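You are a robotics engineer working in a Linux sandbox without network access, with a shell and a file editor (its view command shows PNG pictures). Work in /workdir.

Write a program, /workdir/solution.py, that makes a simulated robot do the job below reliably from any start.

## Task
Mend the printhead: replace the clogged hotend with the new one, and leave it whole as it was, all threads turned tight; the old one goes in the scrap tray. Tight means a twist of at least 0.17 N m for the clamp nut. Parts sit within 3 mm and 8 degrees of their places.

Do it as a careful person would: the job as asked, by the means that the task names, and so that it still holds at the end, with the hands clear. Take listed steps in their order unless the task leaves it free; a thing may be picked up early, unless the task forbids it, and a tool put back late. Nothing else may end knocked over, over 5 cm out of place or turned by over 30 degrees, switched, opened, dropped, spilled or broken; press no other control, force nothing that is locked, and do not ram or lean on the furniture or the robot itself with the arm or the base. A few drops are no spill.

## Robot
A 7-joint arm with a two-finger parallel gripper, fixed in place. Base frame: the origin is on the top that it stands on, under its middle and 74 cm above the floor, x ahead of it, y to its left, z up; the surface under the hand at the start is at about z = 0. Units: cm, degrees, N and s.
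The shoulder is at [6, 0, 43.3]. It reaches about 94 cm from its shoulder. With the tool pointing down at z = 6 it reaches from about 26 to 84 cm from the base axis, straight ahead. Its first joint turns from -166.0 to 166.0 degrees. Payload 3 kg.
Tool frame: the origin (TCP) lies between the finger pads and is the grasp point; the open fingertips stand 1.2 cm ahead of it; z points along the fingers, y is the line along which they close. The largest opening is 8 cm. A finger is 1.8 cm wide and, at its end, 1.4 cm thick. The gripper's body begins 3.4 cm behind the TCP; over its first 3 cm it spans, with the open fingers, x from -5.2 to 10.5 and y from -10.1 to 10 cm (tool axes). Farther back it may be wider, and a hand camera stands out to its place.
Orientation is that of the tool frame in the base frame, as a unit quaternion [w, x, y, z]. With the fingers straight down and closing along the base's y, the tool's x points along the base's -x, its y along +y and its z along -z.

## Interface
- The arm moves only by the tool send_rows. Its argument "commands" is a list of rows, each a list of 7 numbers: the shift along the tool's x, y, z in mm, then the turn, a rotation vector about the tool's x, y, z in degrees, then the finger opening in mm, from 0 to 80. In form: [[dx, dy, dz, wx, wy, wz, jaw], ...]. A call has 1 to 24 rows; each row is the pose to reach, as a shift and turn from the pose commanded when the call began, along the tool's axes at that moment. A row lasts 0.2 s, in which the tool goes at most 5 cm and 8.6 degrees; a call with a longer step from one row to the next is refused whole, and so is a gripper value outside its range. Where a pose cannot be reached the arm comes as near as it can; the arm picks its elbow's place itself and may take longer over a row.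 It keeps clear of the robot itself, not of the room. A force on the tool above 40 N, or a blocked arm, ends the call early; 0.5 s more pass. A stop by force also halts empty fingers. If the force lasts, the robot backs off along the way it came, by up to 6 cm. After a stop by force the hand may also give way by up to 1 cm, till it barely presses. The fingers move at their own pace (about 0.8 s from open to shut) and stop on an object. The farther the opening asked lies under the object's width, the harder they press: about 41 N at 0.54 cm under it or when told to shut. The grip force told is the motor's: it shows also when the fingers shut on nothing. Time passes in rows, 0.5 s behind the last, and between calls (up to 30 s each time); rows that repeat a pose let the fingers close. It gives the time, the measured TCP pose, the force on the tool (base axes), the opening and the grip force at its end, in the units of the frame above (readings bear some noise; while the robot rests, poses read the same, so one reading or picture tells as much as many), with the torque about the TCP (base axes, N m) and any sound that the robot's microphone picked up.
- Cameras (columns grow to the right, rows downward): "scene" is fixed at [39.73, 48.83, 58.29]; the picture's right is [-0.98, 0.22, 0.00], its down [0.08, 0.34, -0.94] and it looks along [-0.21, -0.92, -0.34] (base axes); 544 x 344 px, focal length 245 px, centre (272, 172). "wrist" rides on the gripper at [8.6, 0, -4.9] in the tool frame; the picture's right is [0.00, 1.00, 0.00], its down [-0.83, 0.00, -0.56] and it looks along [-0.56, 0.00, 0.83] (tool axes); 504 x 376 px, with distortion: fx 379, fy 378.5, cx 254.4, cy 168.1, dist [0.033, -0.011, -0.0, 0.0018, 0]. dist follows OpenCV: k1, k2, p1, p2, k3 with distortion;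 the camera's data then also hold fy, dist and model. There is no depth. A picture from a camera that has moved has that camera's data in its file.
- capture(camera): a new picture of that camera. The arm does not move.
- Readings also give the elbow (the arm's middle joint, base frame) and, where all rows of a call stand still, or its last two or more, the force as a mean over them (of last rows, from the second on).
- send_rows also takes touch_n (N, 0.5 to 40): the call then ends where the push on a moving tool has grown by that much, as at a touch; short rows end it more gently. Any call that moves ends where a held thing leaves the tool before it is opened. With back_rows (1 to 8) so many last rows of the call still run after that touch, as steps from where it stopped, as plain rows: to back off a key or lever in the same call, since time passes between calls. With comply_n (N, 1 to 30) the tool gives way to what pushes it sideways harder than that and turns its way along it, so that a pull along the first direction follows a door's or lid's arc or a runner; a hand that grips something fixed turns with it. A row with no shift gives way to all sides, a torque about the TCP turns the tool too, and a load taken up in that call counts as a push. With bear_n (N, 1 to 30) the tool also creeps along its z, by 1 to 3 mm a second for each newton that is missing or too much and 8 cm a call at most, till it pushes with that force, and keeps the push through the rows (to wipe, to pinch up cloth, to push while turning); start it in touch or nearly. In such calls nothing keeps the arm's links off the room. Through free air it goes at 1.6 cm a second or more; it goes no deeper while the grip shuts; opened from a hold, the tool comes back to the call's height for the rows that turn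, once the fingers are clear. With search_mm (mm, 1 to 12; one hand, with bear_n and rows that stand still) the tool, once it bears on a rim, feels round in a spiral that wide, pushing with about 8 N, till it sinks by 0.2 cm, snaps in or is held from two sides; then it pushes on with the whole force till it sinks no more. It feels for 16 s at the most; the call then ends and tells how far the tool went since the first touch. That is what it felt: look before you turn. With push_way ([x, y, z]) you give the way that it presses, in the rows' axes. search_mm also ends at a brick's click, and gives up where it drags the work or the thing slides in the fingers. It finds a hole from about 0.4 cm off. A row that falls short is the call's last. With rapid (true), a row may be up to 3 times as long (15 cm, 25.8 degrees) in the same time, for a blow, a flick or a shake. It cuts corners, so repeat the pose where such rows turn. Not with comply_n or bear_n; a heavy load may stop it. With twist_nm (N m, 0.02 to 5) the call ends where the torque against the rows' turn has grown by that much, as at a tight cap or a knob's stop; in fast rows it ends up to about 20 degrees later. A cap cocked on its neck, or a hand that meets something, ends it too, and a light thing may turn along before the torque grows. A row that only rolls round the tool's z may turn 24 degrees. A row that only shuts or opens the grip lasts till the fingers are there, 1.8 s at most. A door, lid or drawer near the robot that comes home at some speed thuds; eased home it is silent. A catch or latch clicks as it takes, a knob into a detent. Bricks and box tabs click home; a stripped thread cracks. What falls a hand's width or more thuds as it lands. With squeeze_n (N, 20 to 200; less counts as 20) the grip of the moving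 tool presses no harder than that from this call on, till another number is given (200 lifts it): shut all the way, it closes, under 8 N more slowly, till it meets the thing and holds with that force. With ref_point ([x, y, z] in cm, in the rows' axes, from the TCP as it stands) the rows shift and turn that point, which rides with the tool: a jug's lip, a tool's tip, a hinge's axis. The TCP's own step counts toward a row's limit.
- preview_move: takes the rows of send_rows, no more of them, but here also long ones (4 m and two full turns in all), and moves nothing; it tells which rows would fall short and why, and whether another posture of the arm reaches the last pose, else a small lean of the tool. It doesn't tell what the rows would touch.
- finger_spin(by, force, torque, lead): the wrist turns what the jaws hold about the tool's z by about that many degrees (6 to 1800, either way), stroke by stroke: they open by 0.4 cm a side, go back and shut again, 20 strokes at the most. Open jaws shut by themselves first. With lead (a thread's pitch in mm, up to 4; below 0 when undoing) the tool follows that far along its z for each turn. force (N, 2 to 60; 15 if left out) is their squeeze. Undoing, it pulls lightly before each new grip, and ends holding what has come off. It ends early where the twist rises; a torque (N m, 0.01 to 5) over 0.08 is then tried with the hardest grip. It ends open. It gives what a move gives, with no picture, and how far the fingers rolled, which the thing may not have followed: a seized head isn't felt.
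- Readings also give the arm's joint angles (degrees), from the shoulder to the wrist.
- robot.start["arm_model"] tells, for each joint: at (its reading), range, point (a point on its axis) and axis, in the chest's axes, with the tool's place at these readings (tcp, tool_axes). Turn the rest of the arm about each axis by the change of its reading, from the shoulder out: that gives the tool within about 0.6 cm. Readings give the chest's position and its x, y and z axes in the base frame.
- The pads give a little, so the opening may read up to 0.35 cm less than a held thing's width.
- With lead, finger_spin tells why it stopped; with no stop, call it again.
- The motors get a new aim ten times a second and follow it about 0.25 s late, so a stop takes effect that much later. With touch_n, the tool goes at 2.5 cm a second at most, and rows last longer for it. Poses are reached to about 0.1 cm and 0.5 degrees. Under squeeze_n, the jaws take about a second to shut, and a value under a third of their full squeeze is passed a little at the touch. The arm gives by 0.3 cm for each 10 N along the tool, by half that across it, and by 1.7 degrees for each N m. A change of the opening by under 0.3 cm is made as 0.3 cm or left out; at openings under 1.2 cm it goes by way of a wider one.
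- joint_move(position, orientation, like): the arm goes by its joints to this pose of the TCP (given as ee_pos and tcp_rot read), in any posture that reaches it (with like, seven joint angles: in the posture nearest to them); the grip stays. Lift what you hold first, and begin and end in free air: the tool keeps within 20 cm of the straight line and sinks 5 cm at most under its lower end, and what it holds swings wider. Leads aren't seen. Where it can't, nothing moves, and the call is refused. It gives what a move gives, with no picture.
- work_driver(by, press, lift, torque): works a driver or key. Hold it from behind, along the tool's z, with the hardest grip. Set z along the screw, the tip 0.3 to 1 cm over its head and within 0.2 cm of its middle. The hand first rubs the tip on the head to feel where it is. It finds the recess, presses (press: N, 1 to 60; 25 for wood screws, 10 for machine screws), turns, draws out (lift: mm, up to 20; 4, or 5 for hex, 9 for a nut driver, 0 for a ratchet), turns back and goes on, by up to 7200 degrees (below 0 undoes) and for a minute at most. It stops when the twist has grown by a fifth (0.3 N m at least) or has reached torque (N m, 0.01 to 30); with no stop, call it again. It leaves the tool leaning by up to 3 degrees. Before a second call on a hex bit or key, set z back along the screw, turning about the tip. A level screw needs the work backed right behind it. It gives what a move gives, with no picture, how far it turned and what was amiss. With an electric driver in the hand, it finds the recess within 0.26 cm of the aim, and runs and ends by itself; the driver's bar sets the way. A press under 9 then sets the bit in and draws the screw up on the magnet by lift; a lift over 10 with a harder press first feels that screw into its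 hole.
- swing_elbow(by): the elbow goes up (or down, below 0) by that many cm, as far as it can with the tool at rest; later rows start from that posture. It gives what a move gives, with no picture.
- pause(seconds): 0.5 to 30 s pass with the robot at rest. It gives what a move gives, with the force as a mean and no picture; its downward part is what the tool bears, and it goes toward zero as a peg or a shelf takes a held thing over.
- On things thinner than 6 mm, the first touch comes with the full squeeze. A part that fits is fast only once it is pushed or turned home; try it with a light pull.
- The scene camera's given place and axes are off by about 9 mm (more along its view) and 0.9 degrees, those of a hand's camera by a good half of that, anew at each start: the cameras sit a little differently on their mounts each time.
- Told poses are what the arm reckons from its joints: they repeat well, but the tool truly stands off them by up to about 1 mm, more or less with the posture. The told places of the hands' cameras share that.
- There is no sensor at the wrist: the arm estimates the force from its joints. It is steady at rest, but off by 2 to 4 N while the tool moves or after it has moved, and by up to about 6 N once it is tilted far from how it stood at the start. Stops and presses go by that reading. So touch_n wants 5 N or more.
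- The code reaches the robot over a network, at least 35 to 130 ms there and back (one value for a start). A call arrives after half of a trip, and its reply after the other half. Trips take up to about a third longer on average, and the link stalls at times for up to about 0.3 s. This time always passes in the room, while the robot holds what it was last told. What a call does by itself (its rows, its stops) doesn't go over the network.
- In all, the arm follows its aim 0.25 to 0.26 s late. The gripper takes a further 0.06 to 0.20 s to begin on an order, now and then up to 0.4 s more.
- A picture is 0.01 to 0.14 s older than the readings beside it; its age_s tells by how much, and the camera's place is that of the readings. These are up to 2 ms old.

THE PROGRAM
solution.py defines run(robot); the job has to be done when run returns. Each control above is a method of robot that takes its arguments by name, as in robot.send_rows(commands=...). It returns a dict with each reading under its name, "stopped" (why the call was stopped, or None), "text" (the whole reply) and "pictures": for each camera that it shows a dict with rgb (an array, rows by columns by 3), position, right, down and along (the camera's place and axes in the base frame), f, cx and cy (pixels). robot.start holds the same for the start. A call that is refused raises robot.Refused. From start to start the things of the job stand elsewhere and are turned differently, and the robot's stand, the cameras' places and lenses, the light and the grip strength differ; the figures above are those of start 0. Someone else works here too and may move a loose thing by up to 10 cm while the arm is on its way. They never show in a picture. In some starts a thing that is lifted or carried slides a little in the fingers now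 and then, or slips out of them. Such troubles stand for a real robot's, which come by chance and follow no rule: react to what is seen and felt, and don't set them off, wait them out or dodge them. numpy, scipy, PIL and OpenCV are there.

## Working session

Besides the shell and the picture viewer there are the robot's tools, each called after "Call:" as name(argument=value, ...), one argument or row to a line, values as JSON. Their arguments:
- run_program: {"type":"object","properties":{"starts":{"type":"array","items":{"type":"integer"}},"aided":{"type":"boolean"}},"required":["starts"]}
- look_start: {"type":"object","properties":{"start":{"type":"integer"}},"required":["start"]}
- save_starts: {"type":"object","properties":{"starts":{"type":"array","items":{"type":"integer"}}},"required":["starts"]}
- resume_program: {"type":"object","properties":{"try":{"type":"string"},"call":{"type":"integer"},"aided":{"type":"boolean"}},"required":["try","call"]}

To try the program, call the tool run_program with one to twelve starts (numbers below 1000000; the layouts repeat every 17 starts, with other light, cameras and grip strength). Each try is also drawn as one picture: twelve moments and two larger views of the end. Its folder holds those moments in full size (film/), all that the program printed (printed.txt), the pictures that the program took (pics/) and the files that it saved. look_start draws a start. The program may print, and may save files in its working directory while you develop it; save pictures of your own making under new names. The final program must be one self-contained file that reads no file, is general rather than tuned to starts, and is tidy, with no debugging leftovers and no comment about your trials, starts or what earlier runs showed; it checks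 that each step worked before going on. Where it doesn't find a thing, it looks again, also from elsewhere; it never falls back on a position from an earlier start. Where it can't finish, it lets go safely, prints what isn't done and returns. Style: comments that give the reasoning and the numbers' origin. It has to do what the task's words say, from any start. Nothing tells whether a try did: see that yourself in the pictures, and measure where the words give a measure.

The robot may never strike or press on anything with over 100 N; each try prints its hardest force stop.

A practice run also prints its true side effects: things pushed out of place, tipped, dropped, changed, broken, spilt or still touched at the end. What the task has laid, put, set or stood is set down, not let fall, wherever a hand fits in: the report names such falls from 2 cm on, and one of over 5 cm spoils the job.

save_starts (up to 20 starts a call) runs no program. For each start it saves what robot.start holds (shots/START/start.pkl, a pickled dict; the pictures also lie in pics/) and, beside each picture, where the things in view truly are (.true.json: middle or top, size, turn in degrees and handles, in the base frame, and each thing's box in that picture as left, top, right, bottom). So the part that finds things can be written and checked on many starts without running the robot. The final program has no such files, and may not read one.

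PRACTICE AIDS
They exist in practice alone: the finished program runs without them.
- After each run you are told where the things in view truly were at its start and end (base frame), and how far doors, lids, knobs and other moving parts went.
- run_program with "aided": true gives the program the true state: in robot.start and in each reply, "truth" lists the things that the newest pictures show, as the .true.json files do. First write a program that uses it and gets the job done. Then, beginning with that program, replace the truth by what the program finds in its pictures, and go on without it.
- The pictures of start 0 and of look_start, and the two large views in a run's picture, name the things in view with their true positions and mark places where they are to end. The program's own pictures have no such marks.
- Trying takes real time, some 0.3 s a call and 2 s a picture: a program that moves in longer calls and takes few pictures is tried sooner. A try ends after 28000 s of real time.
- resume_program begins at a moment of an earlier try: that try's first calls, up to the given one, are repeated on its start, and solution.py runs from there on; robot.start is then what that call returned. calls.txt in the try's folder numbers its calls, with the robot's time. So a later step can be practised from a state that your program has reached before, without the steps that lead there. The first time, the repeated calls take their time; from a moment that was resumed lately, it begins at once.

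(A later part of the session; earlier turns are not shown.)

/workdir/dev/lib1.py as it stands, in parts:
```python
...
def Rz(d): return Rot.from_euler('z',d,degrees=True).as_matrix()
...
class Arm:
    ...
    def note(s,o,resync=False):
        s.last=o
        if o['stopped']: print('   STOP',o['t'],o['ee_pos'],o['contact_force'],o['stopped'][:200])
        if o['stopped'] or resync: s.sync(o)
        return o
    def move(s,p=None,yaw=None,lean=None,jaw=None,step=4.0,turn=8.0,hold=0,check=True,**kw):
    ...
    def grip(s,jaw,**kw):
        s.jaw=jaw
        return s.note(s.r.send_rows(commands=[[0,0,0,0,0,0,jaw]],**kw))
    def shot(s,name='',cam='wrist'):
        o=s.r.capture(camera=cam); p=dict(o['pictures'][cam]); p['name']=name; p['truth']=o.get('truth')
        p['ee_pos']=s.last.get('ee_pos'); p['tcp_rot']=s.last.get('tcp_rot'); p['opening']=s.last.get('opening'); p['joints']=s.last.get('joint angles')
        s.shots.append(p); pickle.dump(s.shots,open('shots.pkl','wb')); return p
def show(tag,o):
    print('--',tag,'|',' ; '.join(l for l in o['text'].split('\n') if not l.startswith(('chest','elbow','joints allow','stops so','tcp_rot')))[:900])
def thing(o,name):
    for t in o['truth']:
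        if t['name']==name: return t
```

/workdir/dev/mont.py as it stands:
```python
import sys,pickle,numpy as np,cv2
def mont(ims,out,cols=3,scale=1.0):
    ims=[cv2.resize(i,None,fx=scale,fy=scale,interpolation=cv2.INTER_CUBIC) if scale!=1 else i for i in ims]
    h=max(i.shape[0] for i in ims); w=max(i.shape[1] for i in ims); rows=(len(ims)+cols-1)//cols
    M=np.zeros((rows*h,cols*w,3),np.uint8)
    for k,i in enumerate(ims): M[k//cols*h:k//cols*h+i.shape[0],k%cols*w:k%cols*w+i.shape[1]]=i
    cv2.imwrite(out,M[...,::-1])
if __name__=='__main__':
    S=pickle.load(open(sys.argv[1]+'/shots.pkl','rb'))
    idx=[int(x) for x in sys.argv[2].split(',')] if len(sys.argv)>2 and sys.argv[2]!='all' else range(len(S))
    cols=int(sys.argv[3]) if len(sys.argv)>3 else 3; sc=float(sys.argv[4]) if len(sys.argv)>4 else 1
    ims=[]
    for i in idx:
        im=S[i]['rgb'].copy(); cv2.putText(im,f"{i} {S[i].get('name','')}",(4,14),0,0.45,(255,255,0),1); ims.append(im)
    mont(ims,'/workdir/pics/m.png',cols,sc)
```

Call:
resume_program(
  try="008_start0",
  call=111,
  aided=true,
)

```text
start 0: the program ran to its end; ended at 376 s after 55 calls; force stops 0; side effects: none; picture: runs/009_start0/film.png
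truly, at the start (base frame, cm): new hotend middle [42.4, -30.0, 1.1], turned -142.0 degrees; fan cover middle [55.0, -32.0, 5.1], turned 180.0 degrees; clogged hotend middle [55.0, -30.4, 3.3], turned 180.0 degrees; scrap tray top [84.0, -34.0, 0.4], turned 180.0 degrees; test cube middle [9.0, -63.0, 1.3], turned -115.0 degrees; test cube middle [15.0, -66.0, 1.3], turned -160.0 degrees
truly, at the end (base frame, cm): new hotend middle [42.4, -30.0, 1.1], turned -142.0 degrees; clamp bar middle [59.5, -20.0, 0.5], turned 180.0 degrees; clamp nut middle [51.0, -20.0, 0.7], turned -13.0 degrees; fan cover middle [71.2, -17.1, 2.9], turned 180.0 degrees; clogged hotend middle [82.5, -33.2, 1.5], turned 80.0 degrees; scrap tray top [84.0, -34.0, 0.4], turned 180.0 degrees; scrap tray middle [84.0, -34.0, 1.3], turned 180.0 degrees; printhead leaflet middle [61.9, -54.9, 13.3], turned -173.0 degrees
-- hotdown | t: 306.7 ; ee_pos: [54.94, -30.75, 4.06] ; contact_force: [1.8, -0.8, 0.2] ; mean force: [1.82, -0.72, 0.15] ; moment: [0.41, 0.29, 0.19] ; opening: 3.53 ; finger_force: 0.0 ; joint angles: [-16.3, 49.2, -13.2, 112.5, 28.7, 21.4, 37.6]
-- grip | t: 307.7 ; ee_pos: [54.97, -30.73, 4.07] ; contact_force: [2.5, -0.5, 0.1] ; mean force: [2.19, -0.63, 0.22] ; moment: [0.37, 0.25, 0.15] ; opening: 2.06 ; finger_force: 40.7 ; joint angles: [-16.3, 49.2, -13.2, 112.4, 28.7, 21.4, 37.6]
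-- up | t: 310.1 ; ee_pos: [54.99, -30.76, 6.41] ; contact_force: [1.3, -0.3, -2.4] ; moment: [0.19, 0.21, -0.02] ; opening: 2.06 ; finger_force: 41.2 ; joint angles: [-15.1, 45.9, -14.6, 114.3, 27.9, 23.1, 38.2]
{'name': 'clogged hotend', 'centre': [54.9, -30.4, 9.2], 'size': [2.2, 2.2, 6.7], 'yaw': -179.0, 'tilt': 90, 'foot_top_z': [8.1, 10.3]}
-- way | t: 318.8 ; ee_pos: [69.93, -31.97, 9.92] ; contact_force: [0.3, -0.8, -1.9] ; moment: [0.22, -0.06, 0.0] ; opening: 2.06 ; finger_force: 41.0 ; joint angles: [-49.4, 62.2, 29.5, 79.9, -36.1, 47.2, -178.6]
-- over | t: 320.3 ; ee_pos: [81.96, -32.28, 6.92] ; contact_force: [1.3, 0.2, -1.9] ; moment: [0.05, 0.11, 0.0] ; opening: 2.06 ; finger_force: 41.4 ; joint angles: [-39.5, 83.0, 30.3, 49.4, -36.0, 35.4, -183.1]
   STOP 326.1 [82.02, -32.35, 2.89] [1.8, 0.2, -1.4] stopped in row 3: the force on the tool changed by as much as was asked; the commanded pose now lies on the row's line, as far along as the tool got
-- set | t: 326.1 ; ee_pos: [82.02, -32.35, 2.89] ; contact_force: [1.8, 0.2, -1.4] ; moment: [0.18, 0.23, 0.0] ; opening: 2.06 ; finger_force: 41.3 ; joint angles: [-35.4, 92.9, 30.6, 35.3, -33.8, 37.9, -187.5] ; stopped in row 3: the force on the tool changed by as much as was asked; the commanded pose now lies on the row's line, as far along as the tool got
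{'name': 'clogged hotend', 'centre': [82.6, -32.5, 2.3], 'size': [2.2, 2.2, 6.7], 'yaw': 81.0, 'tilt': 70, 'foot_top_z': [0.1, 4.4]}
{'name': 'clogged hotend', 'centre': [82.5, -33.2, 1.5], 'size': [2.2, 2.2, 6.7], 'yaw': 80.0, 'tilt': 90, 'foot_top_z': [0.4, 2.6]}
```

```bash
cd /workdir; python3 dev/mont.py runs/009_start0 0,1,2,3,4,5,6,7,8,19,21,23 4 0.8; cp pics/m.png pics/m1.png; python3 dev/mont.py runs/009_start0 9,11,13,14,16,17 2 1.6
```

```text
(no output)
```

View /workdir/pics/m1.png

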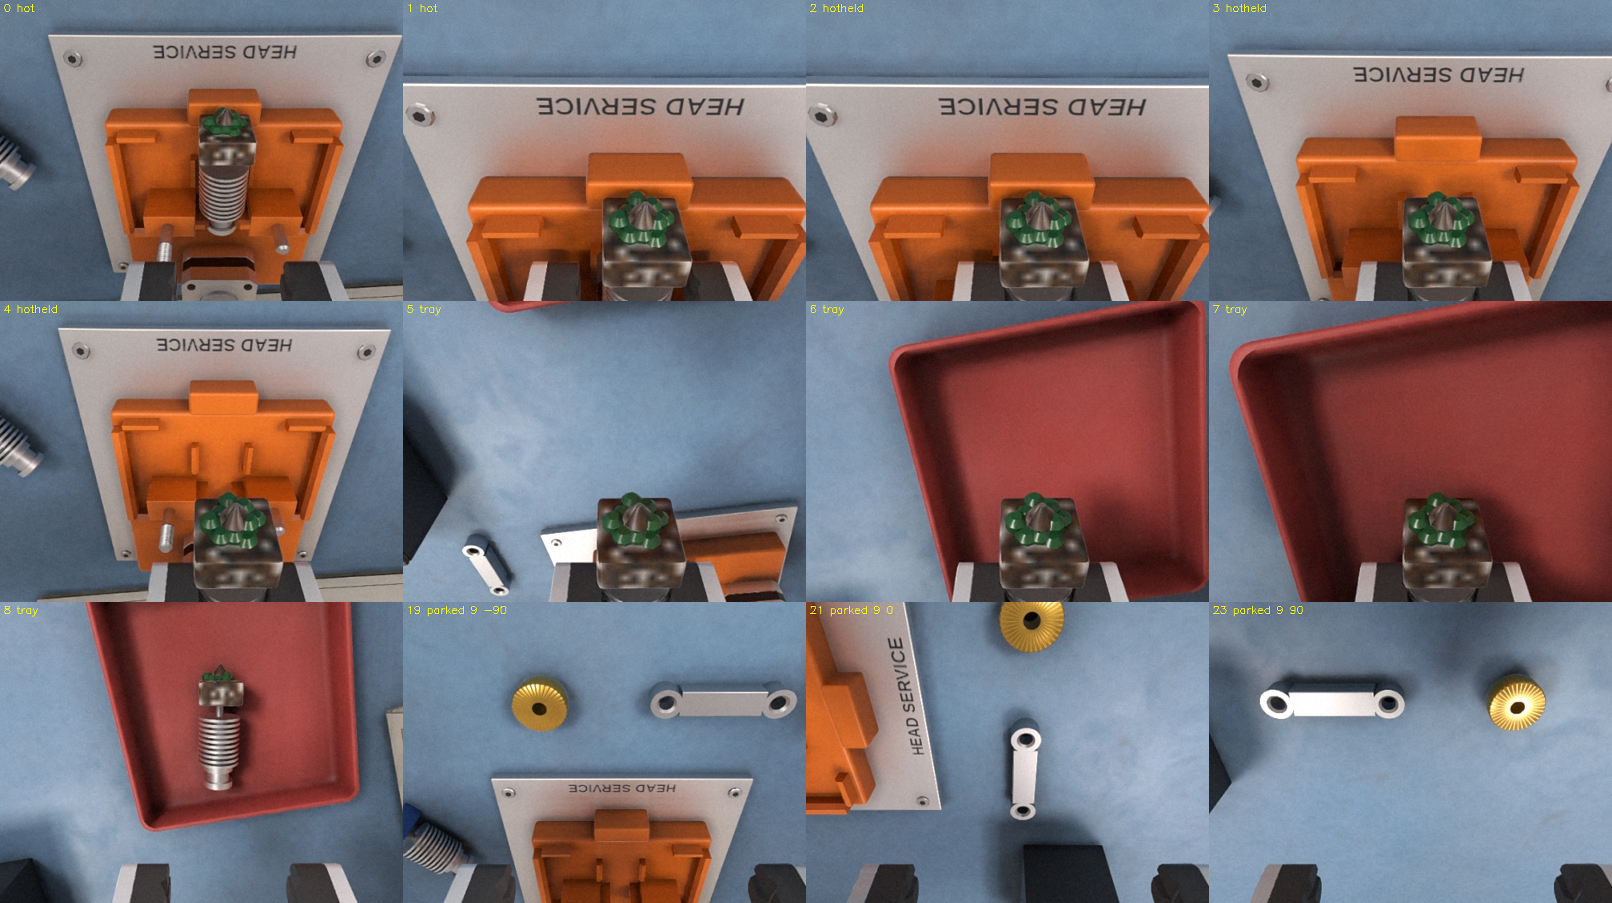

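View /workdir/pics/m.png

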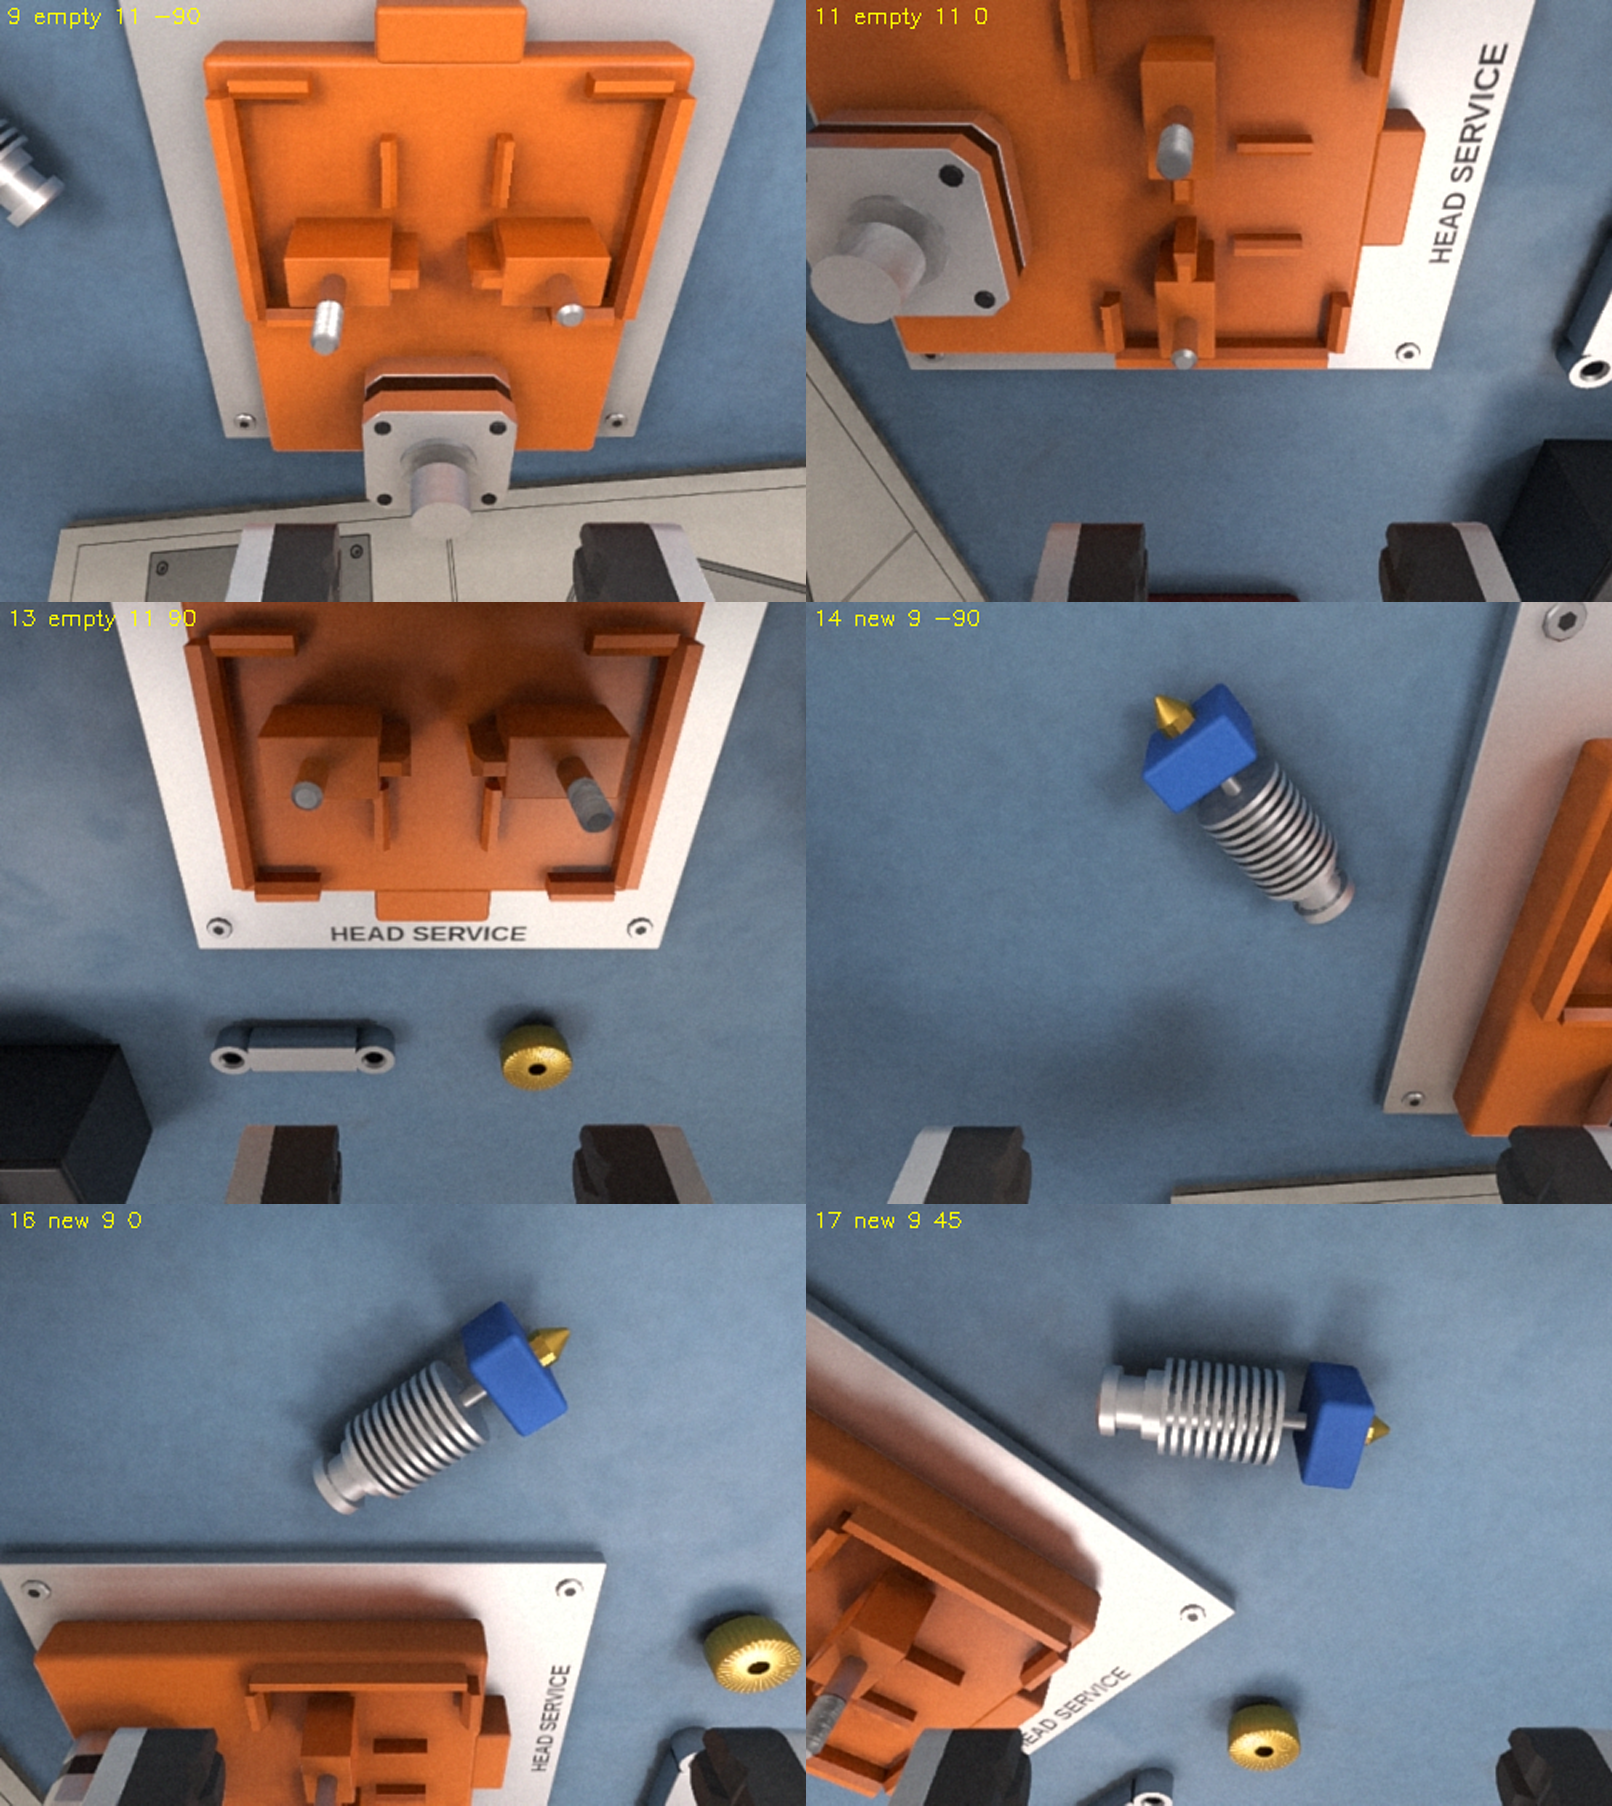

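```bash
cd /workdir/dev; tail -2 ../runs/009_start0/calls.txt
cat > e7.py <<'EOF'
def run(robot):
    a=Arm(robot); a.jaw=45
    C=np.array([55,-32,0.]); Y=180; H=Rz(Y)
    def P(x,y,z): return C+H@[x,y,z]
    N=np.array([42.4,-30,0]); HN=Rz(-142)
    a.move(N+HN@[0,0.4,12],-142-90,0); a.move(N+HN@[0,0.4,6],hold=2); a.shot('new')
    o=a.move(N+HN@[0,0.4,1.9],touch_n=6,hold=2); show('down',o); a.shot('new')
    o=a.grip(0,squeeze_n=40); show('grip',o); a.shot('newheld')
    a.move(N+HN@[0,0.4,9],step=2); a.shot('newheld')
    a.move(P(0,-1.2,9),Y-90); a.move(P(0,-1.2,6.8),hold=2); p=a.shot('newheld'); print(thing(p,'new hotend'))
    o=a.move(P(0,-1.2,3.7),touch_n=6,step=0.2); show('in',o); p=a.shot('newin'); print(thing(p,'new hotend'))
    a.grip(36); a.move(P(0,-1.2,11),step=2); p=a.shot('newin'); print(thing(p,'new hotend'))
    B=np.array([59.5,-20,0])
    a.move(B+[0.5,0,9],Y,jaw=30); a.move(B+[0.5,0,5]); a.shot('bar')
    o=a.move(B+[0.5,0,1.55],touch_n=6,hold=2); a.grip(0); a.shot('barheld')
    a.move(B+[0.5,0,9]); a.move(P(-0.5,1,9)); a.move(P(-0.5,1,8.2),hold=2); p=a.shot('barheld'); print(thing(p,'clamp bar'))
    o=a.move(P(-0.5,1,5.3),touch_n=6,step=0.2); show('in',o); p=a.shot('barin'); print(thing(p,'clamp bar'))
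    a.grip(30); a.move(P(-0.5,1,11),step=2); p=a.shot('barin'); print(thing(p,'clamp bar'))
    U=np.array([51,-20,0])
    a.move(U+[0,0,9],jaw=40); a.move(U+[0,0,5]); a.shot('nut')
    o=a.move(U+[0,0,1.4],touch_n=6,hold=2); a.grip(0); a.shot('nutheld')
    a.move(U+[0,0,9]); a.move(P(2.6,1,9)); a.move(P(2.6,1,8.2),hold=2); p=a.shot('nutheld'); print(thing(p,'clamp nut'))
    o=a.move(P(2.6,1,6.5),touch_n=5,step=0.1); show('in',o); p=a.shot('nutin'); print(thing(p,'clamp nut'))
    for k in range(5):
        o=a.note(robot.finger_spin(by=1800,force=30,lead=1.0,torque=0.25),True); show('spin',o); a.jaw=o['opening']*10
        p=a.shot('spun'); print(thing(p,'clamp nut'))
        if o['stopped']: break
EOF
cat lib1.py e7.py > ../solution.py
```

```text
165 376.2 s send_rows
166 376.2 s capture
```

Call:
resume_program(
  try="009_start0",
  call=165,
  aided=true,
)

```text
start 0: the program ran to its end; ended at 590 s after 50 calls; force stops 0; side effects: none; picture: runs/010_start0/film.png
truly, at the start (base frame, cm): new hotend middle [42.4, -30.0, 1.1], turned -142.0 degrees; fan cover middle [55.0, -32.0, 5.1], turned 180.0 degrees; clogged hotend middle [55.0, -30.4, 3.3], turned 180.0 degrees; scrap tray top [84.0, -34.0, 0.4], turned 180.0 degrees; test cube middle [9.0, -63.0, 1.3], turned -115.0 degrees; test cube middle [15.0, -66.0, 1.3], turned -160.0 degrees
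truly, at the end (base frame, cm): new hotend middle [39.3, -23.0, 1.1], turned -140.0 degrees; clamp bar middle [54.9, -33.0, 4.6], turned 180.0 degrees; clamp nut middle [52.4, -33.0, 5.8], turned -15.0 degrees; fan cover middle [71.2, -17.1, 2.9], turned 180.0 degrees; clogged hotend middle [82.5, -33.2, 1.5], turned 80.0 degrees; scrap tray top [84.0, -34.0, 0.4], turned 180.0 degrees; printhead leaflet middle [61.9, -54.9, 13.3], turned -173.0 degrees; scrap tray middle [84.0, -34.0, 1.3], turned 180.0 degrees
along as the tool got
{'name': 'clamp bar', 'centre': [54.9, -33.0, 4.6], 'size': [6.7, 1.5, 1.0], 'yaw': 180.0, 'tilt': 0, 'foot_top_z': [4.1, 5.1]}
{'name': 'clamp bar', 'centre': [54.9, -33.0, 4.6], 'size': [6.7, 1.5, 1.0], 'yaw': 180.0, 'tilt': 0, 'foot_top_z': [4.1, 5.1]}
{'name': 'clamp nut', 'centre': [52.4, -33.0, 7.5], 'size': [2.5, 2.5, 1.4], 'yaw': -14.0, 'tilt': 1, 'foot_top_z': [6.8, 8.2]}
   STOP 426.5 [52.38, -32.99, 7.2] [-0.7, 1.7, 0.4] stopped in row 12: the force on the tool changed by as much as was asked; the commanded pose now lies on the row's line, as far along as the tool got
-- in | t: 426.5 ; ee_pos: [52.38, -32.99, 7.2] ; contact_force: [-0.7, 1.7, 0.4] ; moment: [0.12, 0.03, 0.12] ; opening: 2.35 ; finger_force: 41.0 ; joint angles: [-36.8, 42.2, 1.1, 117.8, -2.5, 20.4, -33.6] ; stopped in row 12: the force on the tool changed by as much as was asked; the commanded pose now lies on the row's line, as far along as the tool got
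{'name': 'clamp nut', 'centre': [52.4, -33.0, 6.4], 'size': [2.5, 2.5, 1.4], 'yaw': -14.0, 'tilt': 0, 'foot_top_z': [5.7, 7.1]}
-- spin | t: 490.3 ; ee_pos: [52.37, -32.96, 6.75] ; contact_force: [0.6, -1.0, 0.0] ; mean force: [0.61, -0.95, -0.07] ; moment: [0.39, -0.04, 0.12] ; opening: 3.78 ; finger_force: 0.0 ; joint angles: [-3.8, 49.1, -28.3, 114.2, 49.4, 29.2, 102.4] ; fingers rolled: 1070.0 ; strokes: 7
{'name': 'clamp nut', 'centre': [52.4, -33.0, 6.1], 'size': [2.5, 2.5, 1.4], 'yaw': -6.0, 'tilt': 0, 'foot_top_z': [5.4, 6.8]}
-- spin | t: 552.7 ; ee_pos: [52.38, -32.95, 6.46] ; contact_force: [0.4, 1.5, -0.3] ; mean force: [0.28, 1.53, -0.26] ; moment: [0.06, 0.05, 0.01] ; opening: 3.78 ; finger_force: 0.0 ; joint angles: [-3.3, 49.7, -28.5, 114.1, 50.4, 28.7, 101.8] ; fingers rolled: 900.0 ; strokes: 6
{'name': 'clamp nut', 'centre': [52.4, -33.0, 5.9], 'size': [2.5, 2.5, 1.4], 'yaw': 174.0, 'tilt': 0, 'foot_top_z': [5.2, 6.6]}
   STOP 589.7 [52.45, -32.98, 6.25] [0.8, -0.4, -1.4] the twist at the wrist rose to the torque asked for
-- spin | t: 589.7 ; ee_pos: [52.45, -32.98, 6.25] ; contact_force: [0.8, -0.4, -1.4] ; mean force: [0.76, -0.3, -1.37] ; moment: [0.12, 0.29, 0.08] ; opening: 3.7 ; finger_force: 0.0 ; joint angles: [-33.9, 43.6, -1.2, 117.2, 3.4, 19.2, -33.5] ; fingers rolled: 236.0 ; strokes: 4 ; stopped: the twist at the wrist rose to the torque asked for
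{'name': 'clamp nut', 'centre': [52.4, -33.0, 5.8], 'size': [2.5, 2.5, 1.4], 'yaw': -15.0, 'tilt': 0, 'foot_top_z': [5.1, 6.5]}
```

```bash
cd /workdir; cut -c1-300 runs/010_start0/printed.txt | head -12; python3 - <<'EOF'
import pickle
for i,p in enumerate(pickle.load(open('runs/010_start0/shots.pkl','rb'))[:4]): print(i,p['name'],[t['centre'] for t in p['truth'] if t['name']=='new hotend'])
EOF
python3 dev/mont.py runs/010_start0 0,1,3,7,8,9,10,12,13,14,15,16 4 0.8
```

```text
-- down | t: 384.4 ; ee_pos: [42.67, -30.31, 1.82] ; contact_force: [1.6, 0.6, -0.8] ; mean force: [1.54, 0.53, -0.73] ; moment: [0.15, 0.0, 0.15] ; opening: 4.45 ; finger_force: 0.1 ; joint angles: [-35.2, 44.2, -1.7, 131.4, 14.9, 4.7, 0.5]
-- grip | t: 385.5 ; ee_pos: [42.67, -30.31, 1.82] ; contact_force: [1.6, 0.6, -0.8] ; mean force: [1.59, 0.66, -0.83] ; moment: [0.15, 0.01, 0.16] ; opening: 0.0 ; finger_force: 31.1 ; joint angles: [-35.1, 44.2, -1.7, 131.4, 14.9, 4.7, 0.5]
{'name': 'new hotend', 'centre': [39.3, -23.0, 1.1], 'size': [2.2, 2.2, 6.7], 'yaw': -140.0, 'tilt': 90, 'foot_top_z': [0.0, 2.2]}
   STOP 394.2 [55.05, -30.84, 3.97] [1.3, -0.8, -1.6] stopped in row 16: the force on the tool changed by as much as was asked; the commanded pose now lies on the row's line, as far along as the tool got
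-- in | t: 394.2 ; ee_pos: [55.05, -30.84, 3.97] ; contact_force: [1.3, -0.8, -1.6] ; moment: [0.24, 0.18, 0.06] ; opening: 0.0 ; finger_force: 31.6 ; joint angles: [-18.1, 49.2, -11.7, 112.1, 25.2, 21.3, 40.1] ; stopped in row 16: the force on the tool changed by as much as was asked; the commanded
{'name': 'new hotend', 'centre': [39.3, -23.0, 1.1], 'size': [2.2, 2.2, 6.7], 'yaw': -140.0, 'tilt': 90, 'foot_top_z': [0.0, 2.2]}
{'name': 'new hotend', 'centre': [39.3, -23.0, 1.1], 'size': [2.2, 2.2, 6.7], 'yaw': -140.0, 'tilt': 90, 'foot_top_z': [0.0, 2.2]}
{'name': 'clamp bar', 'centre': [54.9, -33.0, 7.1], 'size': [6.7, 1.5, 1.0], 'yaw': 180.0, 'tilt': 0, 'foot_top_z': [6.6, 7.6]}
   STOP 412.0 [55.48, -32.95, 5.62] [0.5, 0.4, 1.3] stopped in row 15: the force on the tool changed by as much as was asked; the commanded pose now lies on the row's line, as far along as the tool got
-- in | t: 412.0 ; ee_pos: [55.48, -32.95, 5.62] ; contact_force: [0.5, 0.4, 1.3] ; moment: [0.15, 0.12, 0.21] ; opening: 1.22 ; finger_force: 40.7 ; joint angles: [-34.7, 46.9, 0.9, 111.1, -2.1, 22.4, -32.1] ; stopped in row 15: the force on the tool changed by as much as was asked; the commanded p
{'name': 'clamp bar', 'centre': [54.9, -33.0, 4.6], 'size': [6.7, 1.5, 1.0], 'yaw': 180.0, 'tilt': 0, 'foot_top_z': [4.1, 5.1]}
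{'name': 'clamp bar', 'centre': [54.9, -33.0, 4.6], 'size': [6.7, 1.5, 1.0], 'yaw': 180.0, 'tilt': 0, 'foot_top_z': [4.1, 5.1]}
0 new [[39.3, -23.0, 1.1]]
1 new [[39.3, -23.0, 1.1]]
2 newheld [[39.3, -23.0, 1.1]]
3 newheld [[39.3, -23.0, 1.1]]
```

View /workdir/pics/m.png

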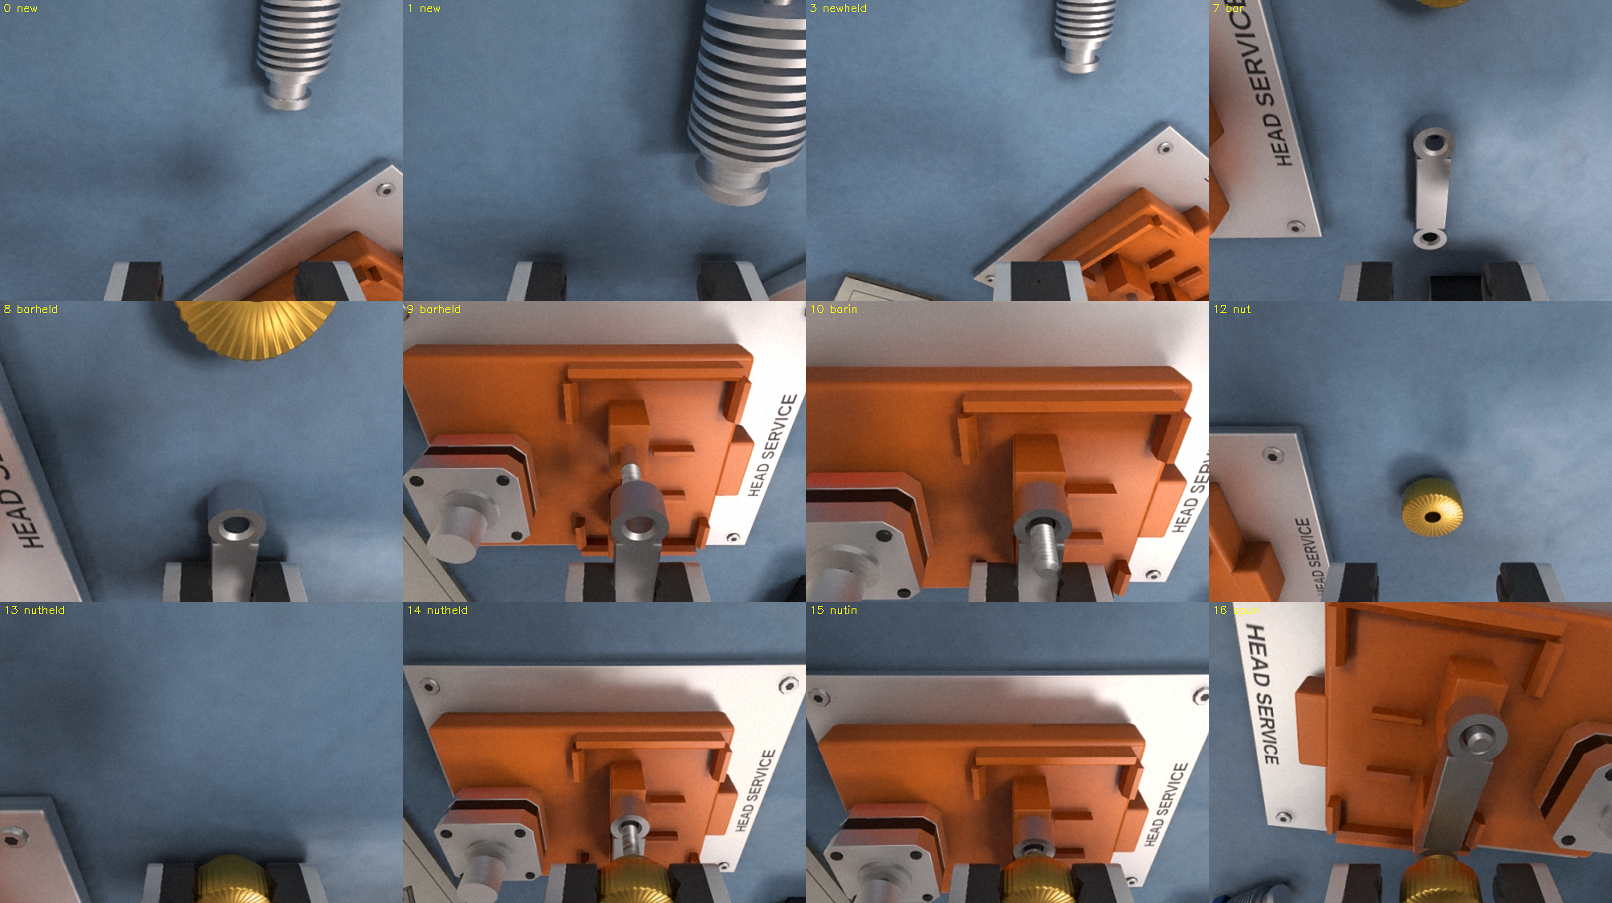

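```bash
cd /workdir/dev; tail -3 ../runs/010_start0/calls.txt
cat > e8.py <<'EOF'
def run(robot):
    a=Arm(robot)
    C=np.array([55,-32,0.]); Y=180; H=Rz(Y)
    def P(x,y,z): return C+H@[x,y,z]
    for tq in (0.25,0.25,0.3,0.35,0.4):
        o=a.note(robot.finger_spin(by=90,force=30,lead=1.0,torque=tq),True); show(f'spin {tq}',o); a.jaw=o['opening']*10
        p=a.shot('spun'); print(thing(p,'clamp nut'))
    a.move(a.p+[0,0,8],step=2)
    K=np.array([71.2,-17.1,0])
    a.move(K+[0,0,14],Y,0,jaw=75); a.move(K+[0,0,9]); a.shot('cover')
    o=a.move(K+[0,0,3.9],touch_n=6,hold=2); show('down',o); a.grip(0,squeeze_n=60); a.shot('held')
    a.move(K+[0,0,12],step=2); a.move(P(0,0,12)); a.move(P(0,0,7.5),hold=2); p=a.shot('held'); print(thing(p,'fan cover'))
    o=a.move(P(0,0,5.8),touch_n=6,step=0.1); show('in',o); p=a.shot('in'); print(thing(p,'fan cover'))
    for k in range(4):
        o=a.move(a.p-[0,0,0.25],step=0.05,hold=2); show('push',o); p=a.shot('in'); print(thing(p,'fan cover'))
    for k in range(5):
        o=a.move(a.p+[0,0,0.25],step=0.1,hold=2); show('pull',o)
    p=a.shot('in'); print(thing(p,'fan cover'))
EOF
cat lib1.py e8.py > ../solution.py
```

```text
213 552.7 s capture
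214 589.7 s finger_spin
215 589.9 s capture
```

Call:
resume_program(
  try="010_start0",
  call=214,
  aided=true,
)

```text
start 0: the program ran to its end; ended at 653 s after 37 calls; force stops 0; side effects: head cover is still touched; picture: runs/011_start0/film.png
truly, at the start (base frame, cm): new hotend middle [42.4, -30.0, 1.1], turned -142.0 degrees; fan cover middle [55.0, -32.0, 5.1], turned 180.0 degrees; clogged hotend middle [55.0, -30.4, 3.3], turned 180.0 degrees; scrap tray top [84.0, -34.0, 0.4], turned 180.0 degrees; test cube middle [9.0, -63.0, 1.3], turned -115.0 degrees; test cube middle [15.0, -66.0, 1.3], turned -160.0 degrees
truly, at the end (base frame, cm): new hotend middle [39.3, -23.0, 1.1], turned -140.0 degrees; fan cover middle [55.0, -32.0, 5.1], turned 180.0 degrees; clogged hotend middle [82.5, -33.2, 1.5], turned 80.0 degrees; scrap tray top [84.0, -34.0, 0.4], turned 180.0 degrees; printhead leaflet middle [61.9, -54.9, 13.3], turned -173.0 degrees; scrap tray middle [84.0, -34.0, 1.3], turned 180.0 degrees
ush | t: 641.1 ; ee_pos: [55.08, -32.03, 6.15] ; contact_force: [-1.1, 1.7, 10.5] ; mean force: [-1.25, 1.23, 10.53] ; moment: [0.12, 0.2, 0.13] ; opening: 5.61 ; finger_force: 40.2 ; joint angles: [-30.3, 45.3, -2.4, 113.6, 4.8, 21.2, -36.4]
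{'name': 'fan cover', 'centre': [55.0, -32.1, 5.2], 'size': [9.2, 5.6, 5.8], 'yaw': 180.0, 'tilt': 0, 'foot_top_z': [2.3, 8.1]}
-- push | t: 643.0 ; ee_pos: [55.05, -31.98, 6.04] ; contact_force: [-5.3, 3.2, 13.9] ; mean force: [-5.22, 3.19, 13.96] ; moment: [0.11, 0.22, 0.15] ; opening: 5.61 ; finger_force: 40.9 ; joint angles: [-30.2, 45.4, -2.5, 113.6, 4.8, 21.0, -36.3] ; heard: snap
{'name': 'fan cover', 'centre': [55.0, -32.0, 5.1], 'size': [9.2, 5.6, 5.8], 'yaw': 180.0, 'tilt': 0, 'foot_top_z': [2.2, 8.0]}
-- push | t: 645.0 ; ee_pos: [55.05, -31.98, 6.04] ; contact_force: [-8.2, 5.0, 21.1] ; mean force: [-8.36, 5.14, 21.31] ; moment: [0.15, 0.25, 0.14] ; opening: 5.61 ; finger_force: 41.4 ; joint angles: [-30.2, 45.4, -2.5, 113.6, 4.8, 21.0, -36.3]
{'name': 'fan cover', 'centre': [55.0, -32.0, 5.1], 'size': [9.2, 5.6, 5.8], 'yaw': 180.0, 'tilt': 0, 'foot_top_z': [2.2, 8.0]}
-- pull | t: 646.6 ; ee_pos: [55.05, -31.98, 6.04] ; contact_force: [-2.5, 2.0, 12.8] ; mean force: [-2.5, 1.94, 12.77] ; moment: [0.14, 0.22, 0.14] ; opening: 5.61 ; finger_force: 40.8 ; joint angles: [-30.2, 45.4, -2.4, 113.7, 4.8, 20.9, -36.4]
-- pull | t: 648.2 ; ee_pos: [55.05, -31.98, 6.04] ; contact_force: [-0.7, 0.7, 8.0] ; mean force: [-0.63, 0.63, 8.05] ; moment: [0.12, 0.18, 0.15] ; opening: 5.61 ; finger_force: 40.7 ; joint angles: [-30.3, 45.4, -2.4, 113.7, 4.8, 20.9, -36.4]
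-- pull | t: 649.7 ; ee_pos: [55.05, -31.98, 6.04] ; contact_force: [3.1, -1.2, 1.1] ; mean force: [2.83, -1.38, 1.06] ; moment: [0.09, 0.13, 0.18] ; opening: 5.61 ; finger_force: 40.6 ; joint angles: [-30.3, 45.4, -2.4, 113.7, 4.8, 20.9, -36.4]
-- pull | t: 651.3 ; ee_pos: [55.05, -31.98, 6.04] ; contact_force: [1.1, -0.9, -3.3] ; mean force: [1.48, -1.06, -3.07] ; moment: [0.1, 0.1, 0.19] ; opening: 5.61 ; finger_force: 41.3 ; joint angles: [-30.3, 45.4, -2.4, 113.7, 4.8, 20.9, -36.4]
-- pull | t: 652.8 ; ee_pos: [55.04, -31.98, 6.04] ; contact_force: [3.3, -2.4, -11.0] ; mean force: [3.43, -2.39, -11.24] ; moment: [0.08, 0.09, 0.18] ; opening: 5.61 ; finger_force: 41.2 ; joint angles: [-30.3, 45.4, -2.4, 113.7, 4.7, 21.0, -36.4]
{'name': 'fan cover', 'centre': [55.0, -32.0, 5.1], 'size': [9.2, 5.6, 5.8], 'yaw': 180.0, 'tilt': 0, 'foot_top_z': [2.2, 8.0]}
```

```bash
cd /workdir; sed 's/joint angles: \[[^]]*\]//; s/the commanded pose now.*//' runs/011_start0/printed.txt | cut -c1-330 | head -24
```

```text
   STOP 609.6 [52.68, -30.83, 5.98] [0.7, -0.3, -0.2] the grip shut on nothing
-- spin 0.25 | t: 609.6 ; ee_pos: [52.68, -30.83, 5.98] ; contact_force: [0.7, -0.3, -0.2] ; mean force: [0.7, -0.33, -0.16] ; moment: [0.24, 0.13, 0.19] ; opening: 0.0 ; finger_force: 31.8 ;  ; fingers rolled: 62.0 ; strokes: 2 ; stopped: the grip shut on nothing
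{'name': 'clamp nut', 'centre': [52.4, -33.0, 5.8], 'size': [2.5, 2.5, 1.4], 'yaw': -15.0, 'tilt': 0, 'foot_top_z': [5.1, 6.5]}
   STOP 611.8 [52.68, -30.83, 5.98] [0.7, -0.3, -0.3] the jaws are shut, and hold nothing
-- spin 0.25 | t: 611.8 ; ee_pos: [52.68, -30.83, 5.98] ; contact_force: [0.7, -0.3, -0.3] ; mean force: [0.71, -0.33, -0.18] ; moment: [0.24, 0.15, 0.18] ; opening: 0.0 ; finger_force: 31.6 ;  ; fingers rolled: 0.0 ; strokes: 0 ; stopped: the jaws are shut, and hold nothing
{'name': 'clamp nut', 'centre': [52.4, -33.0, 5.8], 'size': [2.5, 2.5, 1.4], 'yaw': -15.0, 'tilt': 0, 'foot_top_z': [5.1, 6.5]}
   STOP 613.9 [52.68, -30.83, 5.98] [0.8, -0.4, -0.3] the jaws are shut, and hold nothing
-- spin 0.3 | t: 613.9 ; ee_pos: [52.68, -30.83, 5.98] ; contact_force: [0.8, -0.4, -0.3] ; mean force: [0.73, -0.34, -0.19] ; moment: [0.24, 0.15, 0.19] ; opening: 0.0 ; finger_force: 31.8 ;  ; fingers rolled: 0.0 ; strokes: 0 ; stopped: the jaws are shut, and hold nothing
{'name': 'clamp nut', 'centre': [52.4, -33.0, 5.8], 'size': [2.5, 2.5, 1.4], 'yaw': -15.0, 'tilt': 0, 'foot_top_z': [5.1, 6.5]}
   STOP 615.9 [52.68, -30.83, 5.98] [0.7, -0.3, -0.2] the jaws are shut, and hold nothing
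-- spin 0.35 | t: 615.9 ; ee_pos: [52.68, -30.83, 5.98] ; contact_force: [0.7, -0.3, -0.2] ; mean force: [0.73, -0.35, -0.18] ; moment: [0.24, 0.13, 0.18] ; opening: 0.0 ; finger_force: 31.4 ;  ; fingers rolled: 0.0 ; strokes: 0 ; stopped: the jaws are shut, and hold nothing
{'name': 'clamp nut', 'centre': [52.4, -33.0, 5.8], 'size': [2.5, 2.5, 1.4], 'yaw': -15.0, 'tilt': 0, 'foot_top_z': [5.1, 6.5]}
   STOP 618.0 [52.68, -30.83, 5.98] [0.8, -0.5, -0.1] the jaws are shut, and hold nothing
-- spin 0.4 | t: 618.0 ; ee_pos: [52.68, -30.83, 5.98] ; contact_force: [0.8, -0.5, -0.1] ; mean force: [0.73, -0.38, -0.18] ; moment: [0.25, 0.15, 0.18] ; opening: 0.0 ; finger_force: 31.9 ;  ; fingers rolled: 0.0 ; strokes: 0 ; stopped: the jaws are shut, and hold nothing
{'name': 'clamp nut', 'centre': [52.4, -33.0, 5.8], 'size': [2.5, 2.5, 1.4], 'yaw': -15.0, 'tilt': 0, 'foot_top_z': [5.1, 6.5]}
-- down | t: 626.4 ; ee_pos: [71.19, -17.16, 3.85] ; contact_force: [0.7, 0.3, -0.7] ; mean force: [0.61, 0.41, -0.63] ; moment: [0.2, 0.08, 0.11] ; opening: 7.5 ; finger_force: 0.1 ; 
{'name': 'fan cover', 'centre': [54.9, -32.0, 6.6], 'size': [9.2, 5.6, 5.8], 'yaw': 180.0, 'tilt': 0, 'foot_top_z': [3.7, 9.5]}
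   STOP 637.1 [55.06, -32.02, 6.18] [0.4, 0.0, 0.7] stopped in row 17: the force on the tool changed by as much as was asked; 
-- in | t: 637.1 ; ee_pos: [55.06, -32.02, 6.18] ; contact_force: [0.4, 0.0, 0.7] ; moment: [0.12, 0.09, 0.17] ; opening: 5.61 ; finger_force: 40.8 ;  ; stopped in row 17: the force on the tool changed by as much as was asked; 
{'name': 'fan cover', 'centre': [55.0, -32.1, 5.2], 'size': [9.2, 5.6, 5.8], 'yaw': 180.0, 'tilt': 0, 'foot_top_z': [2.3, 8.1]}
-- push | t: 639.1 ; ee_pos: [55.07, -32.03, 6.17] ; contact_force: [-0.4, 0.2, 4.6] ; mean force: [-0.42, 0.25, 4.42] ; moment: [0.01, 0.19, 0.13] ; opening: 5.61 ; finger_force: 40.5 ; 
{'name': 'fan cover', 'centre': [55.0, -32.1, 5.2], 'size': [9.2, 5.6, 5.8], 'yaw': 180.0, 'tilt': 0, 'foot_top_z': [2.3, 8.1]}
-- push | t: 641.1 ; ee_pos: [55.08, -32.03, 6.15] ; contact_force: [-1.1, 1.7, 10.5] ; mean force: [-1.25, 1.23, 10.53] ; moment: [0.12, 0.2, 0.13] ; opening: 5.61 ; finger_force: 40.2 ; 
{'name': 'fan cover', 'centre': [55.0, -32.1, 5.2], 'size': [9.2, 5.6, 5.8], 'yaw': 180.0, 'tilt': 0, 'foot_top_z': [2.3, 8.1]}
```

```bash
cd /workdir/dev
cat > e9.py <<'EOF'
def run(robot):
    a=Arm(robot)
    C=np.array([55,-32,0.]); Y=180; H=Rz(Y)
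    def P(x,y,z): return C+H@[x,y,z]
    def sh(tag,o): print(tag,o['t'],o['ee_pos'],'F',o['contact_force'],'M',o['moment'],o['opening'],o['finger_force'],'yaw',round(a.yaw,1),o.get('fingers rolled'),o.get('strokes'),o.get('heard'))
    def nut():
        t=thing(a.shot('n'),'clamp nut'); print('      nut',t['centre'],t['yaw'],t['tilt'])
    def turn(d,n=1,**kw):
        o=robot.send_rows(commands=[[0,0,0,0,0,d*(k+1)/n,a.jaw] for k in range(n)]+[[0,0,0,0,0,d,a.jaw]]*2,**kw); return a.note(o,False)
    a.move(P(2.6,1,6.75),check=False)
    for tq in (0.25,0.25,0.35):
        o=a.note(robot.finger_spin(by=720,force=30,lead=1.0,torque=tq),True); sh(f'spin {tq}',o); a.jaw=o['opening']*10; nut()
        a.move(P(2.6,1,6.7),check=False)
    a.move(P(2.6,1,6.7),Y+90,0,hold=2)
    o=a.grip(0,squeeze_n=200); sh('grip',o)
    for k in range(12):
        o=turn(0.5); sh('fwd',o)
    nut()
    for k in range(22):
        o=turn(-0.5); sh('back',o)
    nut()
EOF
cat lib1.py e9.py > ../solution.py
```

```text
(no output)
```

Call:
resume_program(
  try="010_start0",
  call=212,
  aided=true,
)

```text
start 0: the program ran to its end; ended at 704 s after 48 calls; force stops 0; side effects: head nut is still touched; picture: runs/012_start0/film.png
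truly, at the start (base frame, cm): new hotend middle [42.4, -30.0, 1.1], turned -142.0 degrees; fan cover middle [55.0, -32.0, 5.1], turned 180.0 degrees; clogged hotend middle [55.0, -30.4, 3.3], turned 180.0 degrees; scrap tray top [84.0, -34.0, 0.4], turned 180.0 degrees; test cube middle [9.0, -63.0, 1.3], turned -115.0 degrees; test cube middle [15.0, -66.0, 1.3], turned -160.0 degrees
truly, at the end (base frame, cm): new hotend middle [39.3, -23.0, 1.1], turned -140.0 degrees; clamp bar middle [54.9, -33.0, 4.6], turned 180.0 degrees; clamp nut middle [52.4, -33.0, 5.8], turned -13.0 degrees; fan cover middle [71.2, -17.1, 2.9], turned 180.0 degrees; clogged hotend middle [82.5, -33.2, 1.5], turned 80.0 degrees; scrap tray top [84.0, -34.0, 0.4], turned 180.0 degrees; printhead leaflet middle [61.9, -54.9, 13.3], turned -173.0 degrees; scrap tray middle [84.0, -34.0, 1.3], turned 180.0 degrees
40.6 yaw 270.0 None None None
      nut [52.4, -33.0, 5.8] -18.0 0
back 679.5 [52.44, -32.92, 6.72] F [2.2, 2.7, -1.5] M [0.29, 0.29, 0.24] 2.35 40.8 yaw 270.0 None None None
back 680.6 [52.44, -32.93, 6.72] F [1.0, 0.5, -1.8] M [0.2, 0.12, 0.13] 2.35 40.9 yaw 270.0 None None None
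back 681.8 [52.44, -32.94, 6.72] F [0.6, -0.4, -1.2] M [0.26, 0.27, 0.16] 2.35 41.1 yaw 270.0 None None None
back 682.9 [52.44, -32.94, 6.72] F [1.2, -0.5, -1.4] M [0.3, 0.25, 0.12] 2.35 41.0 yaw 270.0 None None None
back 684.1 [52.44, -32.94, 6.72] F [1.0, -0.6, -1.4] M [0.29, 0.27, 0.12] 2.35 41.2 yaw 270.0 None None None
back 685.2 [52.44, -32.94, 6.72] F [1.6, -0.7, -1.6] M [0.29, 0.21, 0.03] 2.35 40.5 yaw 270.0 None None None
back 686.4 [52.44, -32.95, 6.72] F [1.3, -0.4, -1.6] M [0.27, 0.24, 0.03] 2.35 40.8 yaw 270.0 None None None
back 687.5 [52.44, -32.94, 6.72] F [0.9, -1.0, -1.8] M [0.31, 0.2, -0.04] 2.35 41.2 yaw 270.0 None None None
back 688.6 [52.43, -32.95, 6.72] F [1.3, -0.8, -2.2] M [0.26, -0.14, 0.01] 2.35 40.6 yaw 270.0 None None None
back 689.8 [52.43, -32.95, 6.71] F [1.6, -0.9, -2.3] M [0.26, -0.14, 0.07] 2.35 41.0 yaw 270.0 None None None
back 690.9 [52.43, -32.95, 6.71] F [0.8, -0.3, -2.2] M [0.22, 0.17, -0.15] 2.35 41.0 yaw 270.0 None None None
back 692.1 [52.43, -32.95, 6.71] F [0.4, -0.3, -2.0] M [0.21, 0.2, -0.1] 2.35 41.0 yaw 270.0 None None None
back 693.2 [52.43, -32.95, 6.71] F [1.5, -0.3, -2.5] M [0.14, 0.17, -0.19] 2.35 41.1 yaw 270.0 None None None
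back 694.4 [52.43, -32.96, 6.71] F [0.9, 0.0, -2.8] M [0.18, -0.24, -0.01] 2.35 40.9 yaw 270.0 None None None
back 695.5 [52.43, -32.96, 6.71] F [1.0, 0.4, -2.6] M [0.17, -0.23, -0.09] 2.35 40.2 yaw 270.0 None None None
back 696.6 [52.43, -32.96, 6.71] F [0.9, 0.3, -2.6] M [0.15, -0.24, -0.04] 2.35 41.2 yaw 270.0 None None None
back 697.8 [52.43, -32.96, 6.71] F [0.9, 0.5, -2.2] M [0.15, 0.14, -0.17] 2.35 41.4 yaw 270.0 None None None
back 699.1 [52.43, -32.96, 6.7] F [1.2, 0.5, -2.2] M [0.15, 0.14, -0.18] 2.35 41.1 yaw 270.0 None None None
back 700.3 [52.43, -32.96, 6.7] F [1.3, 0.1, -2.0] M [0.17, 0.15, -0.13] 2.35 41.0 yaw 270.0 None None None
back 701.4 [52.43, -32.97, 6.7] F [1.9, 0.0, -2.2] M [0.12, 0.12, -0.01] 2.35 40.2 yaw 270.0 None None None
back 702.5 [52.43, -32.97, 6.7] F [1.7, 0.5, -2.1] M [0.16, -0.14, -0.02] 2.35 41.1 yaw 270.0 None None None
back 703.7 [52.43, -32.97, 6.7] F [1.1, 0.3, -2.1] M [0.24, -0.26, 0.06] 2.35 41.0 yaw 270.0 None None None
      nut [52.4, -33.0, 5.8] -13.0 0
```

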